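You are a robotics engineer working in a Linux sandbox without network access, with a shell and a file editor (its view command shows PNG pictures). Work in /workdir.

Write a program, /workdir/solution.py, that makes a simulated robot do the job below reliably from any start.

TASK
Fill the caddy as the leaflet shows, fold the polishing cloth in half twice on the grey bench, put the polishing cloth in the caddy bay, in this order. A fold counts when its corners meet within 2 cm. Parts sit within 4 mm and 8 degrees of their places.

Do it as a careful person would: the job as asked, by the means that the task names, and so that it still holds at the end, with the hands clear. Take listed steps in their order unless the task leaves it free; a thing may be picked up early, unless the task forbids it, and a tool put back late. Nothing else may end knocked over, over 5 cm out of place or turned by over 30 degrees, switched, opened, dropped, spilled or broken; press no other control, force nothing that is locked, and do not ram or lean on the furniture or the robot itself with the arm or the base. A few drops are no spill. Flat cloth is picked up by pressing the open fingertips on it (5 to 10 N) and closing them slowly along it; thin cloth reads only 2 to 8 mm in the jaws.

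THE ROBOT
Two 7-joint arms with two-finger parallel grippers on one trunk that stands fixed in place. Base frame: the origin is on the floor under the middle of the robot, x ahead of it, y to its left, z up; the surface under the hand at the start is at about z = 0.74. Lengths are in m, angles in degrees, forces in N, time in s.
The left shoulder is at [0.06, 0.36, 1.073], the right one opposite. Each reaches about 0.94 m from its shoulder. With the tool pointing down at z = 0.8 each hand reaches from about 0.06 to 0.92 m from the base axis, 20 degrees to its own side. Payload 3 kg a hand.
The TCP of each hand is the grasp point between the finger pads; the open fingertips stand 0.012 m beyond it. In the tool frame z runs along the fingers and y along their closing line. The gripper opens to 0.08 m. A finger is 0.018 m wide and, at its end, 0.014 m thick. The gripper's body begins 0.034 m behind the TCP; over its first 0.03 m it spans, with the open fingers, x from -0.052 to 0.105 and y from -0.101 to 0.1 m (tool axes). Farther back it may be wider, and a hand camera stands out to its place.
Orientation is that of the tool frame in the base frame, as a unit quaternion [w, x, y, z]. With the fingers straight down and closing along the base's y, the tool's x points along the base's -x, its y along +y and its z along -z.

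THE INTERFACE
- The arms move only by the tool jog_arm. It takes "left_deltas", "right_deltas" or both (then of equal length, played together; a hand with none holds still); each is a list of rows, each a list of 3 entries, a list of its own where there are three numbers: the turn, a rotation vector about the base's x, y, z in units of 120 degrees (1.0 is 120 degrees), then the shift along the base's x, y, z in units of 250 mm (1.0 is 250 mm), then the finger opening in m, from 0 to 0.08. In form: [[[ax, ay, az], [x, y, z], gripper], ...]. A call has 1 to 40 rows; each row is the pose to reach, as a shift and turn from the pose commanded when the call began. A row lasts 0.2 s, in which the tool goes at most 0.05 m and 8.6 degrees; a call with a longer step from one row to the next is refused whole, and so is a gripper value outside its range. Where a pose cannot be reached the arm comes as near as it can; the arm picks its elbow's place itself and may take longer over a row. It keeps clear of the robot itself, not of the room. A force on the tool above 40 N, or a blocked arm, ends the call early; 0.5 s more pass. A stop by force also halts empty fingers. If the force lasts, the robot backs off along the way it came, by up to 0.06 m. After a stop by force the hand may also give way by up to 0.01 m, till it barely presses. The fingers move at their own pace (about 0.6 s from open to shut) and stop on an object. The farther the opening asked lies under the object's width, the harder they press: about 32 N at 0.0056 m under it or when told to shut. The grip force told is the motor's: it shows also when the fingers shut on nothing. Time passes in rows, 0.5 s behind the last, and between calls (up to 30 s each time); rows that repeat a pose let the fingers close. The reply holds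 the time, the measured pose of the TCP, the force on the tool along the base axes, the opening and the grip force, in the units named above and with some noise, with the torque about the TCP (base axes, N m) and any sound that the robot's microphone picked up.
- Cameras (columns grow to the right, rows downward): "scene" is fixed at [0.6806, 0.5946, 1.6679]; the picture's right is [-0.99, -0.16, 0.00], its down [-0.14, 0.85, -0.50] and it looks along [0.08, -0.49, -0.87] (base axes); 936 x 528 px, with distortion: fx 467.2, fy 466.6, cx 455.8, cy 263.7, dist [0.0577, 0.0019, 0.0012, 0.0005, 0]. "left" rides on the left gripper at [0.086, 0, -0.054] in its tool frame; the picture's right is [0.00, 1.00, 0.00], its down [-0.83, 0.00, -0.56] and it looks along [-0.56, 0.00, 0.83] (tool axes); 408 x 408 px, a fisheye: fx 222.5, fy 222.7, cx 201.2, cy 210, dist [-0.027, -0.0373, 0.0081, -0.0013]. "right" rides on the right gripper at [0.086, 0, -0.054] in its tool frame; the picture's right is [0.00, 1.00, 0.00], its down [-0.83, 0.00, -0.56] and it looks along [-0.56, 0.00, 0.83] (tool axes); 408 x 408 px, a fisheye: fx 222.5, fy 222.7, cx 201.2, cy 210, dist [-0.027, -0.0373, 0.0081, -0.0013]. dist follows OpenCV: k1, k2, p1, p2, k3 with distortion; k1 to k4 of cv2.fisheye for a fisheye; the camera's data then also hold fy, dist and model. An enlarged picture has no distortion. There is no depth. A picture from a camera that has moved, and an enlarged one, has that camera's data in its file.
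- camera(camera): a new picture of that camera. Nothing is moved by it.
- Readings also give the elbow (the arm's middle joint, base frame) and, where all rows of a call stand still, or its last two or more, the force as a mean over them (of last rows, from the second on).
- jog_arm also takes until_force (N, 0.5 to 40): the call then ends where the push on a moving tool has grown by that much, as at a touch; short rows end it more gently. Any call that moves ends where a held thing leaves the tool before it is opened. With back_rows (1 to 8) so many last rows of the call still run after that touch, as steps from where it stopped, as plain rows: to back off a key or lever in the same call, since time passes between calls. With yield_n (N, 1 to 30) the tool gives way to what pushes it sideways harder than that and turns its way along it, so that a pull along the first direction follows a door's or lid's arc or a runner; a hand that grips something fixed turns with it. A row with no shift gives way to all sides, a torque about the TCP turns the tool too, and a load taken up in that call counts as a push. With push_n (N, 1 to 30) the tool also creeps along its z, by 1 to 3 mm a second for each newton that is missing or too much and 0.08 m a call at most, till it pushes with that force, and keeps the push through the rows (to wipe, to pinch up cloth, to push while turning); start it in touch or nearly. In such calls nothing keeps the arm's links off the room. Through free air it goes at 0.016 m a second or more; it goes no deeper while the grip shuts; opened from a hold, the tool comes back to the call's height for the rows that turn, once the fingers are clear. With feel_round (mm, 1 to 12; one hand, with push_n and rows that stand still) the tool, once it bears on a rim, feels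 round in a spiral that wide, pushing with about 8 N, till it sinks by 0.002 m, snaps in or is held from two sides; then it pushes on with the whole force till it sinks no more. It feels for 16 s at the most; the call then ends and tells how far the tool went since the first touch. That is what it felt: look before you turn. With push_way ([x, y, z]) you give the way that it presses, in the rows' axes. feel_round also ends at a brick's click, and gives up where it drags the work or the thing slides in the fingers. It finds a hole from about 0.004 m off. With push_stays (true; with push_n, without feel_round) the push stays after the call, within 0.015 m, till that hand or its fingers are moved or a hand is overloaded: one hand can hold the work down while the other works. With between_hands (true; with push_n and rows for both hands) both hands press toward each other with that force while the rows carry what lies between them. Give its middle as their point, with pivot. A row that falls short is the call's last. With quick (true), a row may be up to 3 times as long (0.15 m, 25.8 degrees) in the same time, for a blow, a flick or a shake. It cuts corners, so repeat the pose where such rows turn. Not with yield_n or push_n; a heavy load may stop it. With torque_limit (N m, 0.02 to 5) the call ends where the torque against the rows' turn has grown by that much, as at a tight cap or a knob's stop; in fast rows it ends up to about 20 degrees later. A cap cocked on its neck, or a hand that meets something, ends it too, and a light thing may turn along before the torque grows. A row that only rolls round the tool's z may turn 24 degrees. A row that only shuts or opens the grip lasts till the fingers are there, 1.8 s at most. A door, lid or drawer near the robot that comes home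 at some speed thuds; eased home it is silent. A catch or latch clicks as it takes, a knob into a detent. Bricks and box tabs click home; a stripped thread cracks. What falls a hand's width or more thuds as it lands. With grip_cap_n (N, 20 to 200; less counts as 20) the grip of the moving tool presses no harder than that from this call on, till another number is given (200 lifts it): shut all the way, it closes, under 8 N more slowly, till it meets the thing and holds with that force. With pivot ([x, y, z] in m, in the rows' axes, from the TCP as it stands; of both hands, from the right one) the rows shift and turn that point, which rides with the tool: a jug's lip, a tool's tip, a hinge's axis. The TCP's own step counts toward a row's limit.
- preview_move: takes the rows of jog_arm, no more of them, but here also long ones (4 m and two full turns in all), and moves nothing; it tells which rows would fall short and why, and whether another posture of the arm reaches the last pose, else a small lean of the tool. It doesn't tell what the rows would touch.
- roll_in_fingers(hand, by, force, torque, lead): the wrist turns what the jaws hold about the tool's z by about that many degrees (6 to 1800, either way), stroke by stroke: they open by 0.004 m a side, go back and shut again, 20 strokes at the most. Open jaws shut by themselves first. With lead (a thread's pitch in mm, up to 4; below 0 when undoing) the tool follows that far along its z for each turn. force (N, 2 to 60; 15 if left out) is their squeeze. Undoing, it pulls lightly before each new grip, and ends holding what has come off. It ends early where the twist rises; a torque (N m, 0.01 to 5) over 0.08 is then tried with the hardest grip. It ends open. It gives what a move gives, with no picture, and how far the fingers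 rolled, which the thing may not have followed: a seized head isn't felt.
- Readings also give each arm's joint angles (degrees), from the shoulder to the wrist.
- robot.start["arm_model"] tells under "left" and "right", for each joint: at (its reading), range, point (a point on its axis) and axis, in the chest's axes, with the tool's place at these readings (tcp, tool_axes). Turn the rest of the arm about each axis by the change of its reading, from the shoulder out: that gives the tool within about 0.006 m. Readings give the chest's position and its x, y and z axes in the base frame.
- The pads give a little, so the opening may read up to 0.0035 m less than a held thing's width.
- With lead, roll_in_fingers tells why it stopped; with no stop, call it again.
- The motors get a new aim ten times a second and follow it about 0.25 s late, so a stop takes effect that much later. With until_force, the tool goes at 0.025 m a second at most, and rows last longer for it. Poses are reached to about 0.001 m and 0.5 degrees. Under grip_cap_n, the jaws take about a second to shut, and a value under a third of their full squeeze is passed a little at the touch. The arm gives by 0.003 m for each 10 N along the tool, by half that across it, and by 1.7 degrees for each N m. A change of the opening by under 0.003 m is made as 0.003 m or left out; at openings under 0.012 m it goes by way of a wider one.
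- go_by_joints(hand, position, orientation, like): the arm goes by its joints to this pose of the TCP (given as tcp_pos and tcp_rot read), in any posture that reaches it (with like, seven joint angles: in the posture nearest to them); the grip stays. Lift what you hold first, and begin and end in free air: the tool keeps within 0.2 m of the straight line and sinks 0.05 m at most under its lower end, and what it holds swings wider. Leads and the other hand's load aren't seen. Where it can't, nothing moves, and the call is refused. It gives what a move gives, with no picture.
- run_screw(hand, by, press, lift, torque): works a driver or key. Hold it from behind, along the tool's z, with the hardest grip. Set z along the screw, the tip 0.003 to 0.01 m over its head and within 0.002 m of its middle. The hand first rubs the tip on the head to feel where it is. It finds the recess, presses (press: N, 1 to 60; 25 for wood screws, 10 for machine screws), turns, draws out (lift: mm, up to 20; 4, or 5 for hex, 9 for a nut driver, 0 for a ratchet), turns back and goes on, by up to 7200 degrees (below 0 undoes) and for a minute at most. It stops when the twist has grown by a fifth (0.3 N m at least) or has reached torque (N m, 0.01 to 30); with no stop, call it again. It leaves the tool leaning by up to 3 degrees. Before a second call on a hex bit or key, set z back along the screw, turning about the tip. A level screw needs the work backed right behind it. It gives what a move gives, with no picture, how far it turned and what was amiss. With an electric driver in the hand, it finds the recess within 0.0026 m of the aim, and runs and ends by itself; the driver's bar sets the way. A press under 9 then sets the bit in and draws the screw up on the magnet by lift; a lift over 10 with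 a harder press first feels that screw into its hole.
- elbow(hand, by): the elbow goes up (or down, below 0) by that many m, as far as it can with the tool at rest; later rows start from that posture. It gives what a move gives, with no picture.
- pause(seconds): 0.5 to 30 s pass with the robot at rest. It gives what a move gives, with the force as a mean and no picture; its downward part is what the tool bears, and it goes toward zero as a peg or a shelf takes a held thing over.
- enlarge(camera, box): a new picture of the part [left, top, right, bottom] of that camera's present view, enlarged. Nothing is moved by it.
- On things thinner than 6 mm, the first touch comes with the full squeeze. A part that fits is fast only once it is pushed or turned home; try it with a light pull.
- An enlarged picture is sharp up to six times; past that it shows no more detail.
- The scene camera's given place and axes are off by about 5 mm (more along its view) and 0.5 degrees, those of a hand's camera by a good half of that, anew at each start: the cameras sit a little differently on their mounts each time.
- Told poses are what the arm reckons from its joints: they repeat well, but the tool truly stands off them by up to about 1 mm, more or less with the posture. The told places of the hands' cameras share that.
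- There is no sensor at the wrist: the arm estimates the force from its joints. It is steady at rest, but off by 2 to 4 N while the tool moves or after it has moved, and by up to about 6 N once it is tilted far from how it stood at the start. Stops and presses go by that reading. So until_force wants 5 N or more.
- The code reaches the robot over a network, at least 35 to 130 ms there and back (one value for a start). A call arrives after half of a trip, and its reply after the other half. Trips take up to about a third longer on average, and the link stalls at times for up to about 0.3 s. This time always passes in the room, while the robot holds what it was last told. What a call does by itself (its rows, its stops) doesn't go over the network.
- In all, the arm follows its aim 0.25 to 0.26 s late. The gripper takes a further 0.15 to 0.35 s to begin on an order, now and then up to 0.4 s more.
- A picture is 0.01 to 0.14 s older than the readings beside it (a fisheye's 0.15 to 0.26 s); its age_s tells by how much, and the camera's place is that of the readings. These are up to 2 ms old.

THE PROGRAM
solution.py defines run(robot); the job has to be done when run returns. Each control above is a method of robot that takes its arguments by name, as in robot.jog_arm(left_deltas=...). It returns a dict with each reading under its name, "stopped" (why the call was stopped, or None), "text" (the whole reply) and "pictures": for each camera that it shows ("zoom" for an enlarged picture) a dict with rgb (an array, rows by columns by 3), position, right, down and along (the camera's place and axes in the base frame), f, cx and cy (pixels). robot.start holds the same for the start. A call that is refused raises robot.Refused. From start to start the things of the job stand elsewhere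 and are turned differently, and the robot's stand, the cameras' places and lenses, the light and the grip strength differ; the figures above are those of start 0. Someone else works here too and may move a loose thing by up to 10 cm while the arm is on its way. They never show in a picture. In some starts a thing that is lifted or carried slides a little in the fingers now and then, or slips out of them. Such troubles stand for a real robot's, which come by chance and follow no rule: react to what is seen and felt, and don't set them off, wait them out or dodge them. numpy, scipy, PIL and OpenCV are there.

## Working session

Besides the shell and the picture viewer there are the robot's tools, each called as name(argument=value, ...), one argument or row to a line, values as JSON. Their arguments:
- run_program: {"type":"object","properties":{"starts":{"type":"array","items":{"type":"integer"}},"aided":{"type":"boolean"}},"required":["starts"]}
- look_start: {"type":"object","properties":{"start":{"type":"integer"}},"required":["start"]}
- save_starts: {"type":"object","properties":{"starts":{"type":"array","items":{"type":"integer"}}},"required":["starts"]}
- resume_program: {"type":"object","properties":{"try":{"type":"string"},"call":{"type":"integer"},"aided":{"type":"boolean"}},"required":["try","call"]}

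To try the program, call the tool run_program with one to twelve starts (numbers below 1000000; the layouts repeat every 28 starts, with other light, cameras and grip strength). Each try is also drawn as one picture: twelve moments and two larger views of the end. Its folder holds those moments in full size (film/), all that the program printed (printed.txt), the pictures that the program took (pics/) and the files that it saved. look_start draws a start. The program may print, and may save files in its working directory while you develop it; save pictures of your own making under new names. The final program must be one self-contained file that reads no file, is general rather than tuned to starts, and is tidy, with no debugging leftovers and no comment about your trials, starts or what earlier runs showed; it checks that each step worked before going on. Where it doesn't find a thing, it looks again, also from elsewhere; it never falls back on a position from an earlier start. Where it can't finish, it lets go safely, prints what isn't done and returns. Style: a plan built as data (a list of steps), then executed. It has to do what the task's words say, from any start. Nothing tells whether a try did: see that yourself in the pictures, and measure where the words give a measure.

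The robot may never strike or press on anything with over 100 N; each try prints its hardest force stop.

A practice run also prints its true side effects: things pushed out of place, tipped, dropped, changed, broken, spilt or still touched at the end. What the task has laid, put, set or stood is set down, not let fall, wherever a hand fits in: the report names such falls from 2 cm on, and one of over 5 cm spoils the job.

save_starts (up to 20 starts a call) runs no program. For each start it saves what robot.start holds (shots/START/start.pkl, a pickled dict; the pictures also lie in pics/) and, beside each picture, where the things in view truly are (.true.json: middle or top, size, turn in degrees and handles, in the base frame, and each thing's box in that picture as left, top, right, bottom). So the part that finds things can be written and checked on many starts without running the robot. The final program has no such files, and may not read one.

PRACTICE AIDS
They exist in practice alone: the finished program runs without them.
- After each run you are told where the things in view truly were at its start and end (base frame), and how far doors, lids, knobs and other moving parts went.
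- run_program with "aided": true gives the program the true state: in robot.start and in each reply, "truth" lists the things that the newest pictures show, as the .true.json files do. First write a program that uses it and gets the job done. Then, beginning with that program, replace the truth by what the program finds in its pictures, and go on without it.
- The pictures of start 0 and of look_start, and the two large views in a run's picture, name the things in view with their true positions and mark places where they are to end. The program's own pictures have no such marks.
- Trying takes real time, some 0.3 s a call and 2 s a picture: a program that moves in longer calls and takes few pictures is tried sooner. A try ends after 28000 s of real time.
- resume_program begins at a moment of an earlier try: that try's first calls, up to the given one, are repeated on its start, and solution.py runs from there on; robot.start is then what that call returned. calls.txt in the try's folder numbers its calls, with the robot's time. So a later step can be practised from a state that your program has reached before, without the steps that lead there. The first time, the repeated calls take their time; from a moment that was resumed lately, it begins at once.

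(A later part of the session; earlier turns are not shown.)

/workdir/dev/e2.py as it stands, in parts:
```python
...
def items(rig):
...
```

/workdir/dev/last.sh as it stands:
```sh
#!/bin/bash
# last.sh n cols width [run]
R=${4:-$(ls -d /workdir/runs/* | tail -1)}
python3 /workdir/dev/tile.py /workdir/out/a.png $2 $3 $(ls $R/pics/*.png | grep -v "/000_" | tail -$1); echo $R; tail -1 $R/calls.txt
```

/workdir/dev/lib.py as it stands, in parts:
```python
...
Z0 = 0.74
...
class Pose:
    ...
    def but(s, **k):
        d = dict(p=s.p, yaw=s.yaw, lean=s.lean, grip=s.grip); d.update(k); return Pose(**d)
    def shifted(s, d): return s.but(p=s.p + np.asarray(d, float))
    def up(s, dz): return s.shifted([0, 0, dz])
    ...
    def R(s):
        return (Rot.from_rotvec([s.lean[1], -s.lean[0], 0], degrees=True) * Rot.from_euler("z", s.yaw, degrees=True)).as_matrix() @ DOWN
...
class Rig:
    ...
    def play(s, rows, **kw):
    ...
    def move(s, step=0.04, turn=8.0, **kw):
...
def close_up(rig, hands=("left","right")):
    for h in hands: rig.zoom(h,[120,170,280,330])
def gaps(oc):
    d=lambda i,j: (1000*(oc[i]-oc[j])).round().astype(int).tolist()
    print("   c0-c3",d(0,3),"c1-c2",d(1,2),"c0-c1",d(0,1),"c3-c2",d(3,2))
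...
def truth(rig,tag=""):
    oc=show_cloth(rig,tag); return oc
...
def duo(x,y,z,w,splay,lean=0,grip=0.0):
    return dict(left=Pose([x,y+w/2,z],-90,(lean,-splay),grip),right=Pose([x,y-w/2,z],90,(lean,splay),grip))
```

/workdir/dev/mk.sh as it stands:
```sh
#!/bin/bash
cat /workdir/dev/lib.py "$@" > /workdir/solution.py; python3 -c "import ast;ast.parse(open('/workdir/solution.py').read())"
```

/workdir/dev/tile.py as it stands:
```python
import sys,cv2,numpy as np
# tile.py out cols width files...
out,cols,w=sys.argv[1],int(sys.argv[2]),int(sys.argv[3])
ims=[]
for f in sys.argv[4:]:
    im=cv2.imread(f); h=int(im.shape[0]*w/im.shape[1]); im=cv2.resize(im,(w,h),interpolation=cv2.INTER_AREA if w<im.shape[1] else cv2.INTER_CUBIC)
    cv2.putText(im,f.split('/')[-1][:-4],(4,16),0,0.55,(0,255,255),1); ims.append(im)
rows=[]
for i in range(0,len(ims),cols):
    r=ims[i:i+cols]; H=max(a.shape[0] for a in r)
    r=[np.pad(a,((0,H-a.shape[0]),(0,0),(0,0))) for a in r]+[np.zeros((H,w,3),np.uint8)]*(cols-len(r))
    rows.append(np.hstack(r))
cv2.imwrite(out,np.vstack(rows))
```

View /workdir/out/a.png

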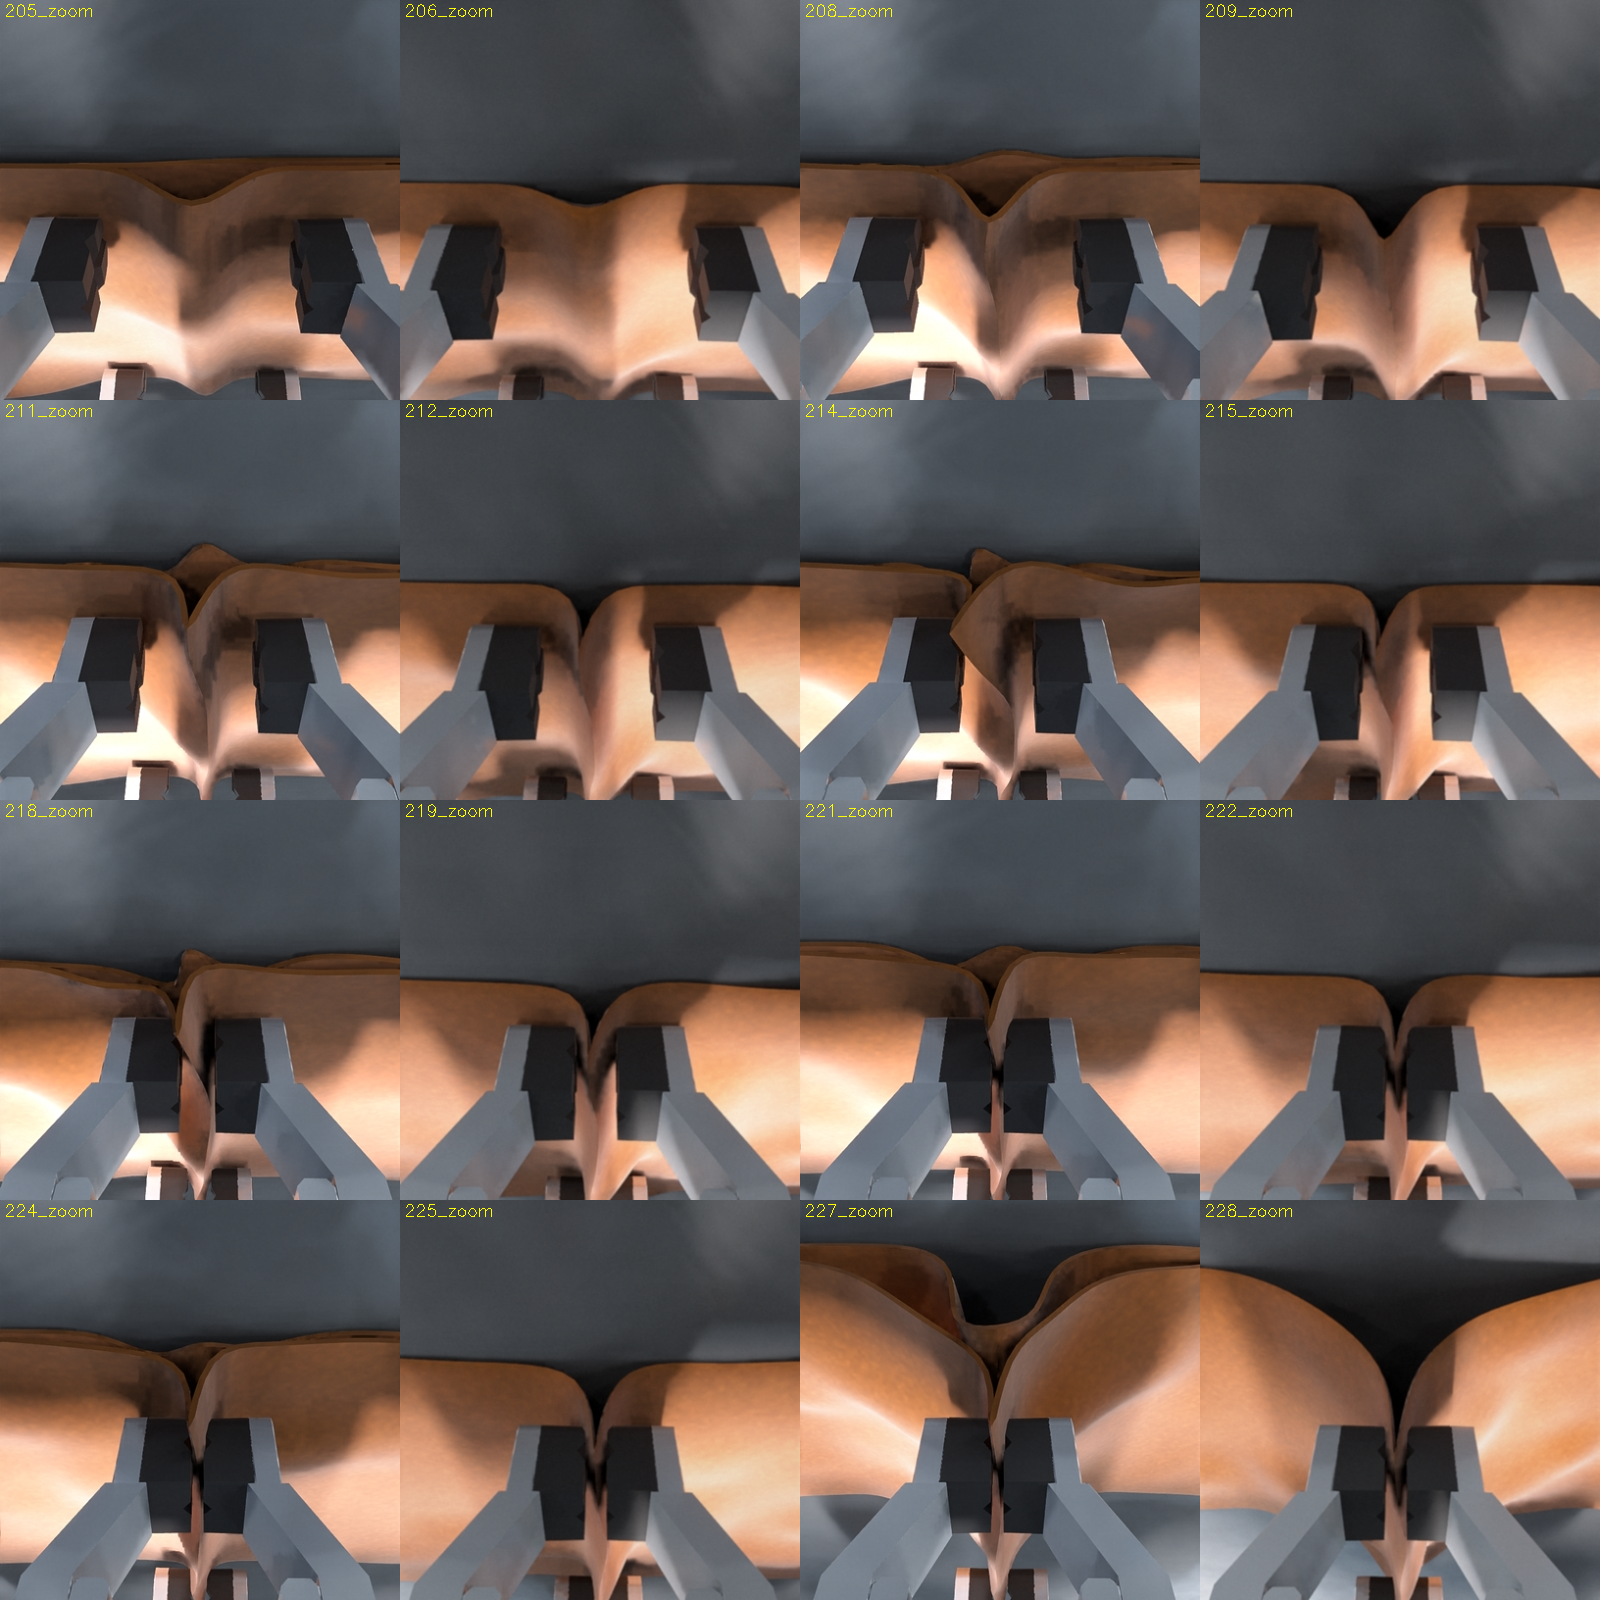

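```bash
cd /workdir; cat >> dev/lib.py <<'EOF'
def pinch4(rig, poses, force=7, rate=0.008):
    rig.move(**{h: [g.up(0.004)] for h, g in poses.items()},step=0.02)
    rig.play({h: [rig.pose[h]] * 5 for h in poses}, push_n=force)
    o=max(g.grip for g in poses.values()); n=int(np.ceil(o/rate))
    rig.play({h: [rig.pose[h].but(grip=g.grip*(1-(i+1)/n)) for i in range(n)] for h,g in poses.items()}, push_n=force)
    rig.play({h: [rig.pose[h].up(0.002).but(grip=0)]*3 for h in poses})
EOF
cat > dev/e24.py <<'EOF'

def run(robot):
    rig = Rig(robot); rig.truth = robot.start["truth"]; front=0.338
    x=0.516; y=-0.0505; w=0.108; sp=10
    P=duo(x,y,Z0+0.016,w,sp,grip=0.056)
    rig.move(left=P["left"].up(0.03),right=P["right"].up(0.02))
    pinch4(rig,dict(right=P["right"])); close_up(rig); gaps(truth(rig))
    rig.move(right=P["right"].but(grip=0).up(0.012),step=0.01); close_up(rig); gaps(truth(rig))
    pinch4(rig,dict(left=P["left"].but(grip=0.04))); close_up(rig); gaps(truth(rig))
    rig.move(**duo(x,y,0.80,w,sp),step=0.015); close_up(rig); gaps(truth(rig))
    def go(pts,**k):
        P=[duo(p[0],y,p[1],w,sp,p[2] if len(p)>2 else 0) for p in pts]; rig.move(left=[p["left"] for p in P],right=[p["right"] for p in P],**k)
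    go([(x,0.90)],step=0.02); close_up(rig); gaps(truth(rig))
EOF
dev/mk.sh dev/e24.py
```

```text
(no output)
```

resume_program(
  try="runs/026_start17",
  call=160,
  aided=true,
)

```text
start 17: the program ran to its end; ended at 316 s after 22 calls; force stops 0; side effects: cc cloth is still touched; picture: runs/029_start17/film.png
truly, at the start (base frame, m): care caddy middle [0.539, 0.36, 0.752], turned -89.0 degrees; pocket spray middle [0.538, -0.225, 0.789], turned -90.0 degrees; swab tube middle [0.63, -0.202, 0.776], turned -96.0 degrees; dusting brush middle [0.442, -0.206, 0.781], turned -87.0 degrees; polishing cloth middle [0.541, 0.036, 0.755], its own corners [[0.573, 0.102, 0.746], [0.51, 0.059, 0.741], [0.499, -0.083, 0.741], [0.645, 0.063, 0.741]], 25% lying open; grey bench top [0.738, 0.125, 0.74], turned -90.0 degrees; caddy bay top [0.511, 0.359, 0.744], turned -89.0 degrees
truly, at the end (base frame, m): care caddy middle [0.537, 0.359, 0.752], turned -89.0 degrees; pocket spray middle [0.633, 0.427, 0.793], turned 57.0 degrees; swab tube middle [0.635, 0.356, 0.78], turned 35.0 degrees; dusting brush middle [0.636, 0.293, 0.785], turned 50.0 degrees; polishing cloth middle [0.518, -0.048, 0.827], its own corners [[0.531, 0.019, 0.764], [0.509, 0.025, 0.775], [0.512, 0.023, 0.763], [0.536, 0.008, 0.741]], 9% lying open; grey bench top [0.738, 0.125, 0.74], turned -90.0 degrees; caddy bay top [0.509, 0.359, 0.744], turned -89.0 degrees; care caddy leaflet middle [0.939, 0.046, 0.873], turned -87.0 degrees
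  t=287.8 real 0.9 rows 1  l [0.5156, 0.0035, 0.7855] F[1.5, -1.7, 0.1] w0.056 g0.0 | r [0.5157, -0.105, 0.7761] F[1.1, 1.1, -0.9] w0.056 g0.1  
  t=288.6 real 1.1 rows 1  r [0.5161, -0.1049, 0.7602] F[0.0, 1.1, -1.1] w0.056 g0.1  
  t=290.2 real 4.2 rows 5 {'push_n': 7} r [0.5166, -0.1042, 0.7554] F[-1.0, -0.1, 7.1] w0.056 g0.2  
  t=298.5 real 27.6 rows 7 {'push_n': 7} r [0.5163, -0.1036, 0.7558] F[0.9, -0.9, 6.9] w0.0035 g5.1  
  t=299.7 real 4.0 rows 3  r [0.5163, -0.1036, 0.7559] F[0.8, -0.9, 2.7] w0.0035 g4.6  
 CLOTH [[663, 3, 745], [379, -2, 744], [378, -2, 742], [666, 1, 741]] top 0.766 open 0.46 sides [284.   2. 288.   5.] diag [285. 287.]
   c0-c3 [-3, 2, 4] c1-c2 [1, 0, 2] c0-c1 [284, 5, 1] c3-c2 [288, 3, -1]
  t=300.8 real 2.5 rows 2  r [0.5155, -0.1045, 0.7647] F[0.0, 0.3, -1.3] w0.0035 g4.3  
 CLOTH [[662, 3, 745], [379, -2, 745], [378, -3, 742], [666, 1, 741]] top 0.771 open 0.46 sides [283.   3. 288.   6.] diag [284. 287.]
   c0-c3 [-4, 2, 4] c1-c2 [1, 1, 3] c0-c1 [283, 5, 0] c3-c2 [288, 4, -1]
  t=302.4 real 3.1 rows 2  l [0.5158, 0.0038, 0.7597] F[-0.5, 0.1, 1.2] w0.04 g0.1  
  t=304.0 real 3.3 rows 5 {'push_n': 7} l [0.5163, 0.0024, 0.7559] F[-1.0, 1.2, 7.2] w0.04 g0.0  
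  t=311.0 real 15.5 rows 5 {'push_n': 7} l [0.5164, 0.0018, 0.7559] F[-0.8, -0.1, 7.0] w0.0085 g2.6  
  t=312.6 real 4.3 rows 3  l [0.5163, 0.0015, 0.7561] F[-0.1, 0.5, 4.6] w0.0032 g15.7  
 CLOTH [[647, 17, 745], [401, 19, 745], [398, 19, 741], [653, 15, 741]] top 0.77 open 0.44 sides [246.   5. 255.   7.] diag [249. 252.]
   c0-c3 [-6, 2, 4] c1-c2 [3, 0, 4] c0-c1 [246, -2, 0] c3-c2 [255, -4, 0]
  t=314.0 real 4.2 rows 3  l [0.5151, 0.0039, 0.7968] F[2.5, -1.7, -0.3] w0.0032 g15.6 | r [0.5162, -0.1048, 0.7966] F[0.6, 1.7, -1.9] w0.0035 g4.7  
 CLOTH [[637, 16, 744], [418, 24, 744], [416, 24, 742], [644, 14, 741]] top 0.803 open 0.4 sides [219.   3. 228.   8.] diag [221. 226.]
   c0-c3 [-7, 2, 3] c1-c2 [2, 0, 2] c0-c1 [219, -8, 0] c3-c2 [228, -10, -1]
  t=315.9 real 7.5 rows 5  l [0.5149, 0.0038, 0.8969] F[0.7, -0.4, -0.7] w0.0032 g15.2 | r [0.5152, -0.1043, 0.8964] F[1.1, 0.8, -1.9] w0.0035 g4.4  
 CLOTH [[531, 19, 764], [511, 25, 776], [512, 23, 763], [536, 8, 741]] top 0.902 open 0.09 sides [24. 13. 36. 26.] diag [19. 46.]
   c0-c3 [-5, 11, 23] c1-c2 [-1, 2, 13] c0-c1 [20, -6, -12] c3-c2 [24, -15, -22]
```

```bash
cd /workdir; dev/last.sh 10 4 400; cut -c1-190 runs/029*/printed.txt | head -9
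```

```text
/workdir/runs/029_start17
182 316.0 s enlarge
  t=287.8 real 0.9 rows 1  l [0.5156, 0.0035, 0.7855] F[1.5, -1.7, 0.1] w0.056 g0.0 | r [0.5157, -0.105, 0.7761] F[1.1, 1.1, -0.9] w0.056 g0.1  
  t=288.6 real 1.1 rows 1  r [0.5161, -0.1049, 0.7602] F[0.0, 1.1, -1.1] w0.056 g0.1  
  t=290.2 real 4.2 rows 5 {'push_n': 7} r [0.5166, -0.1042, 0.7554] F[-1.0, -0.1, 7.1] w0.056 g0.2  
  t=298.5 real 27.6 rows 7 {'push_n': 7} r [0.5163, -0.1036, 0.7558] F[0.9, -0.9, 6.9] w0.0035 g5.1  
  t=299.7 real 4.0 rows 3  r [0.5163, -0.1036, 0.7559] F[0.8, -0.9, 2.7] w0.0035 g4.6  
 CLOTH [[663, 3, 745], [379, -2, 744], [378, -2, 742], [666, 1, 741]] top 0.766 open 0.46 sides [284.   2. 288.   5.] diag [285. 287.]
   c0-c3 [-3, 2, 4] c1-c2 [1, 0, 2] c0-c1 [284, 5, 1] c3-c2 [288, 3, -1]
  t=300.8 real 2.5 rows 2  r [0.5155, -0.1045, 0.7647] F[0.0, 0.3, -1.3] w0.0035 g4.3  
 CLOTH [[662, 3, 745], [379, -2, 745], [378, -3, 742], [666, 1, 741]] top 0.771 open 0.46 sides [283.   3. 288.   6.] diag [284. 287.]
```

View /workdir/out/a.png

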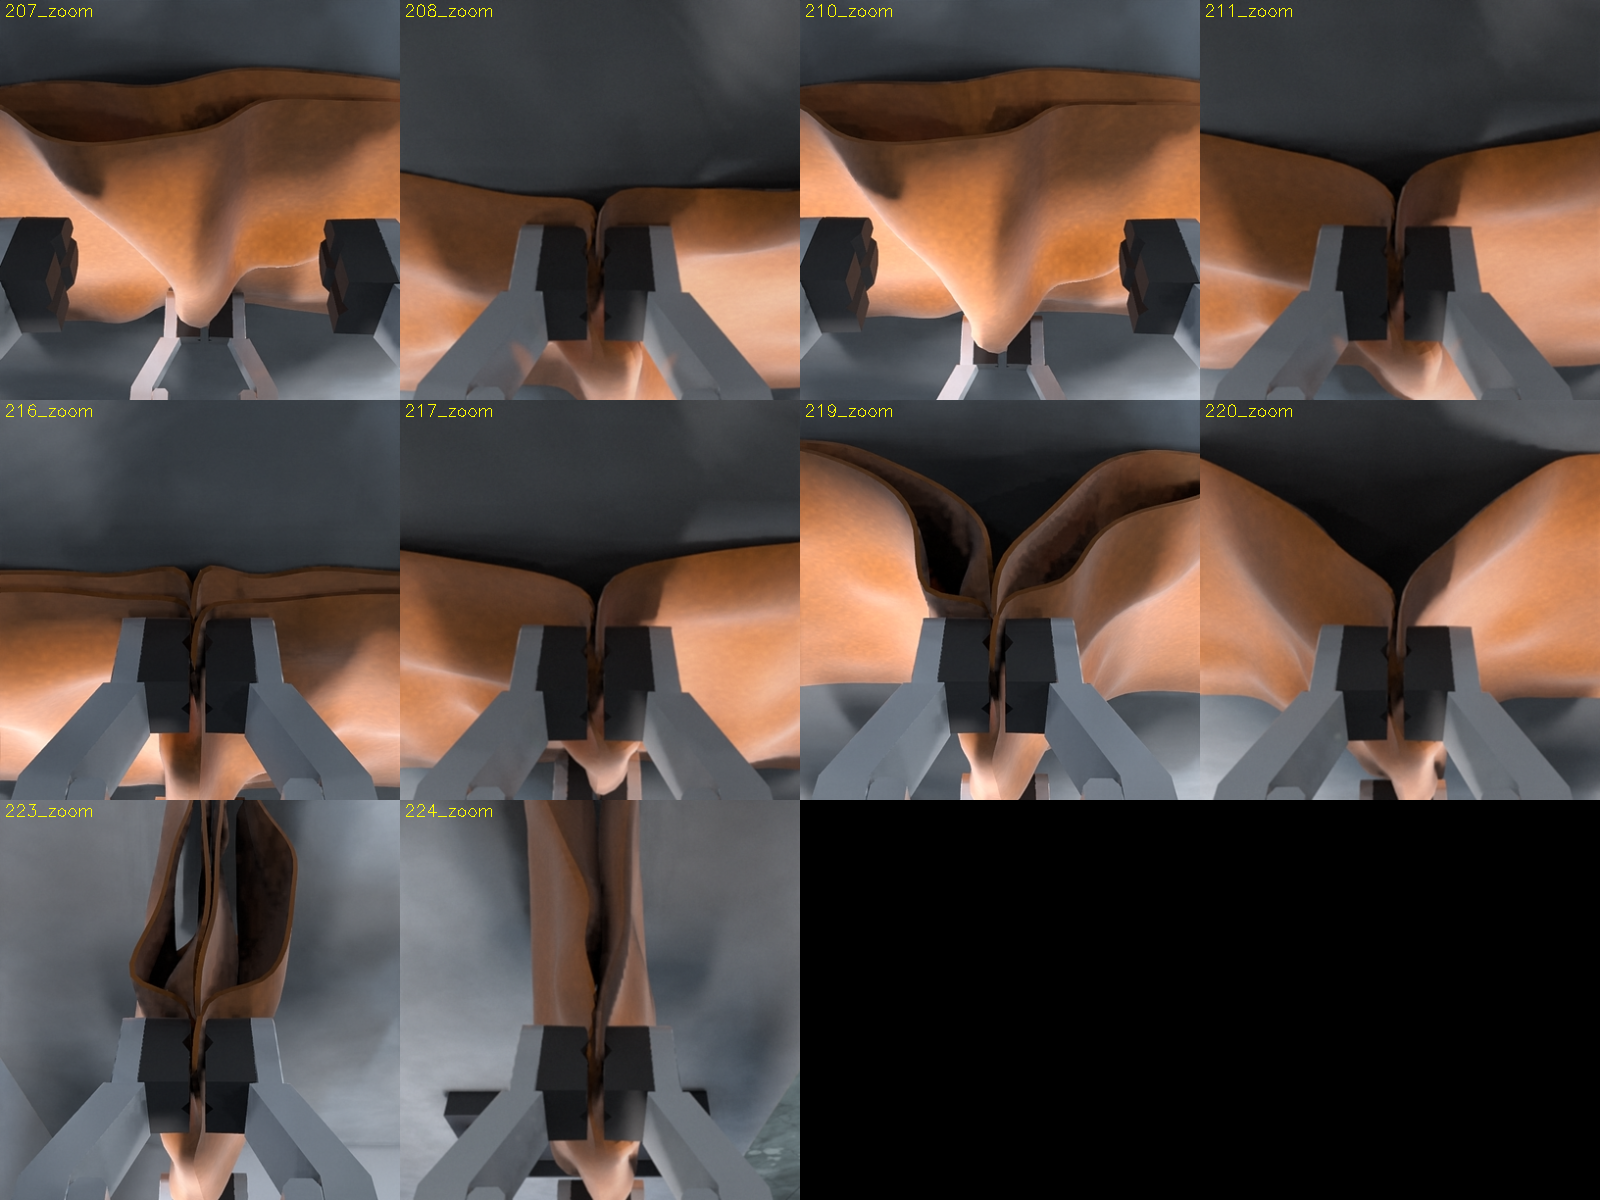

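```bash
cd /workdir; cat >> dev/lib.py <<'EOF'
def pinch5(rig, poses, force=7, n=8):
    rig.move(**{h: [g.up(0.004)] for h, g in poses.items()},step=0.02)
    rig.play({h: [rig.pose[h]] * 5 for h in poses}, push_n=force)
    rig.play({h: [rig.pose[h].shifted(rig.pose[h].R[:,0]*0.0004*(i%2)).but(grip=g.grip*(1-(i+1)/n)) for i in range(n)] for h,g in poses.items()}, push_n=force)
    close_up(rig,poses)
    rig.play({h: [rig.pose[h].up(0.003).but(grip=0)]*3 for h in poses})
EOF
cat > dev/e25.py <<'EOF'

def run(robot):
    rig = Rig(robot); rig.truth = robot.start["truth"]; front=0.338
    x=0.516; y=-0.0505; w=0.10; sp=10
    P=duo(x,y,Z0+0.016,w,sp,grip=0.078)
    rig.move(**{h:p.up(0.02) for h,p in P.items()})
    pinch5(rig,P,n=12); close_up(rig); gaps(truth(rig))
    rig.move(**duo(x,y,0.80,w,sp),step=0.015); close_up(rig); gaps(truth(rig))
    def go(pts,**k):
        P=[duo(p[0],y,p[1],w,sp,p[2] if len(p)>2 else 0) for p in pts]; rig.move(left=[p["left"] for p in P],right=[p["right"] for p in P],**k)
    go([(x,0.89)],step=0.02); close_up(rig); gaps(truth(rig))
EOF
dev/mk.sh dev/e25.py
```

```text
(no output)
```

resume_program(
  try="runs/026_start17",
  call=160,
  aided=true,
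)

```text
start 17: the program ran to its end; ended at 305 s after 15 calls; force stops 0; side effects: cc cloth is still touched; picture: runs/030_start17/film.png
truly, at the start (base frame, m): care caddy middle [0.539, 0.36, 0.752], turned -89.0 degrees; pocket spray middle [0.538, -0.225, 0.789], turned -90.0 degrees; swab tube middle [0.63, -0.202, 0.776], turned -96.0 degrees; dusting brush middle [0.442, -0.206, 0.781], turned -87.0 degrees; polishing cloth middle [0.541, 0.036, 0.755], its own corners [[0.573, 0.102, 0.746], [0.51, 0.059, 0.741], [0.499, -0.083, 0.741], [0.645, 0.063, 0.741]], 25% lying open; grey bench top [0.738, 0.125, 0.74], turned -90.0 degrees; caddy bay top [0.511, 0.359, 0.744], turned -89.0 degrees
truly, at the end (base frame, m): care caddy middle [0.537, 0.359, 0.752], turned -89.0 degrees; pocket spray middle [0.633, 0.427, 0.793], turned 57.0 degrees; swab tube middle [0.635, 0.356, 0.78], turned 35.0 degrees; dusting brush middle [0.636, 0.293, 0.785], turned 50.0 degrees; polishing cloth middle [0.519, -0.047, 0.824], its own corners [[0.53, 0.022, 0.759], [0.506, 0.017, 0.755], [0.514, 0.014, 0.752], [0.527, 0.017, 0.746]], 7% lying open; grey bench top [0.738, 0.125, 0.74], turned -90.0 degrees; caddy bay top [0.509, 0.359, 0.744], turned -89.0 degrees; care caddy leaflet middle [0.939, 0.046, 0.873], turned -87.0 degrees
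  t=287.8 real 1.0 rows 1  l [0.516, -0.0001, 0.7758] F[3.6, -1.2, 1.0] w0.078 g0.0 | r [0.5162, -0.1013, 0.7762] F[1.1, 0.6, -1.0] w0.078 g0.1  
  t=288.6 real 1.4 rows 1  l [0.5153, -0.0002, 0.7595] F[1.5, -1.6, 1.0] w0.078 g0.2 | r [0.5164, -0.1011, 0.7607] F[-0.5, 0.3, -1.3] w0.078 g0.0  
  t=290.2 real 5.9 rows 5 {'push_n': 7} l [0.5164, -0.0022, 0.7559] F[1.7, 0.8, 7.4] w0.078 g0.1 | r [0.5169, -0.0996, 0.7556] F[-0.6, -1.0, 7.5] w0.078 g0.8  
  t=300.3 real 37.1 rows 12 {'push_n': 7} l [0.5164, -0.0023, 0.7561] F[0.4, -0.4, 7.1] w0.0112 g21.2 | r [0.5167, -0.0996, 0.7557] F[0.6, 1.1, 5.5] w0.007 g2.9  
  t=302.2 real 8.9 rows 3  l [0.5158, -0.0018, 0.7574] F[2.8, -0.7, 3.5] w0.0043 g23.3 | r [0.5166, -0.0996, 0.756] F[0.4, 1.3, 1.6] w0.0032 g23.5  
 CLOTH [[637, 18, 745], [401, 21, 744], [402, 19, 741], [644, 16, 741]] top 0.773 open 0.41 sides [236.   4. 242.   8.] diag [235. 243.]
   c0-c3 [-7, 2, 4] c1-c2 [-1, 2, 3] c0-c1 [236, -3, 1] c3-c2 [242, -3, 0]
  t=303.5 real 5.4 rows 3  l [0.5154, -0.0005, 0.7971] F[1.4, -3.6, 0.5] w0.004 g22.9 | r [0.5154, -0.1005, 0.7968] F[-0.2, 3.5, -2.4] w0.0032 g22.9  
 CLOTH [[623, 18, 745], [417, 23, 743], [417, 22, 741], [633, 15, 741]] top 0.812 open 0.37 sides [206.   2. 216.  11.] diag [206. 216.]
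   c0-c3 [-10, 3, 4] c1-c2 [0, 1, 2] c0-c1 [206, -5, 2] c3-c2 [216, -7, 0]
  t=305.2 real 7.4 rows 5  l [0.5152, 0.0004, 0.8861] F[2.0, -4.5, -0.1] w0.004 g22.6 | r [0.5151, -0.1006, 0.886] F[-0.1, 4.4, -1.5] w0.0032 g22.7  
 CLOTH [[534, 22, 759], [501, 17, 756], [507, 14, 752], [528, 17, 746]] top 0.902 open 0.08 sides [34.  8. 22. 15.] diag [29. 29.]
   c0-c3 [6, 5, 13] c1-c2 [-6, 3, 4] c0-c1 [33, 5, 3] c3-c2 [21, 3, -6]
```

```bash
cd /workdir; dev/last.sh 8 4 400
```

```text
/workdir/runs/030_start17
175 305.4 s enlarge
```

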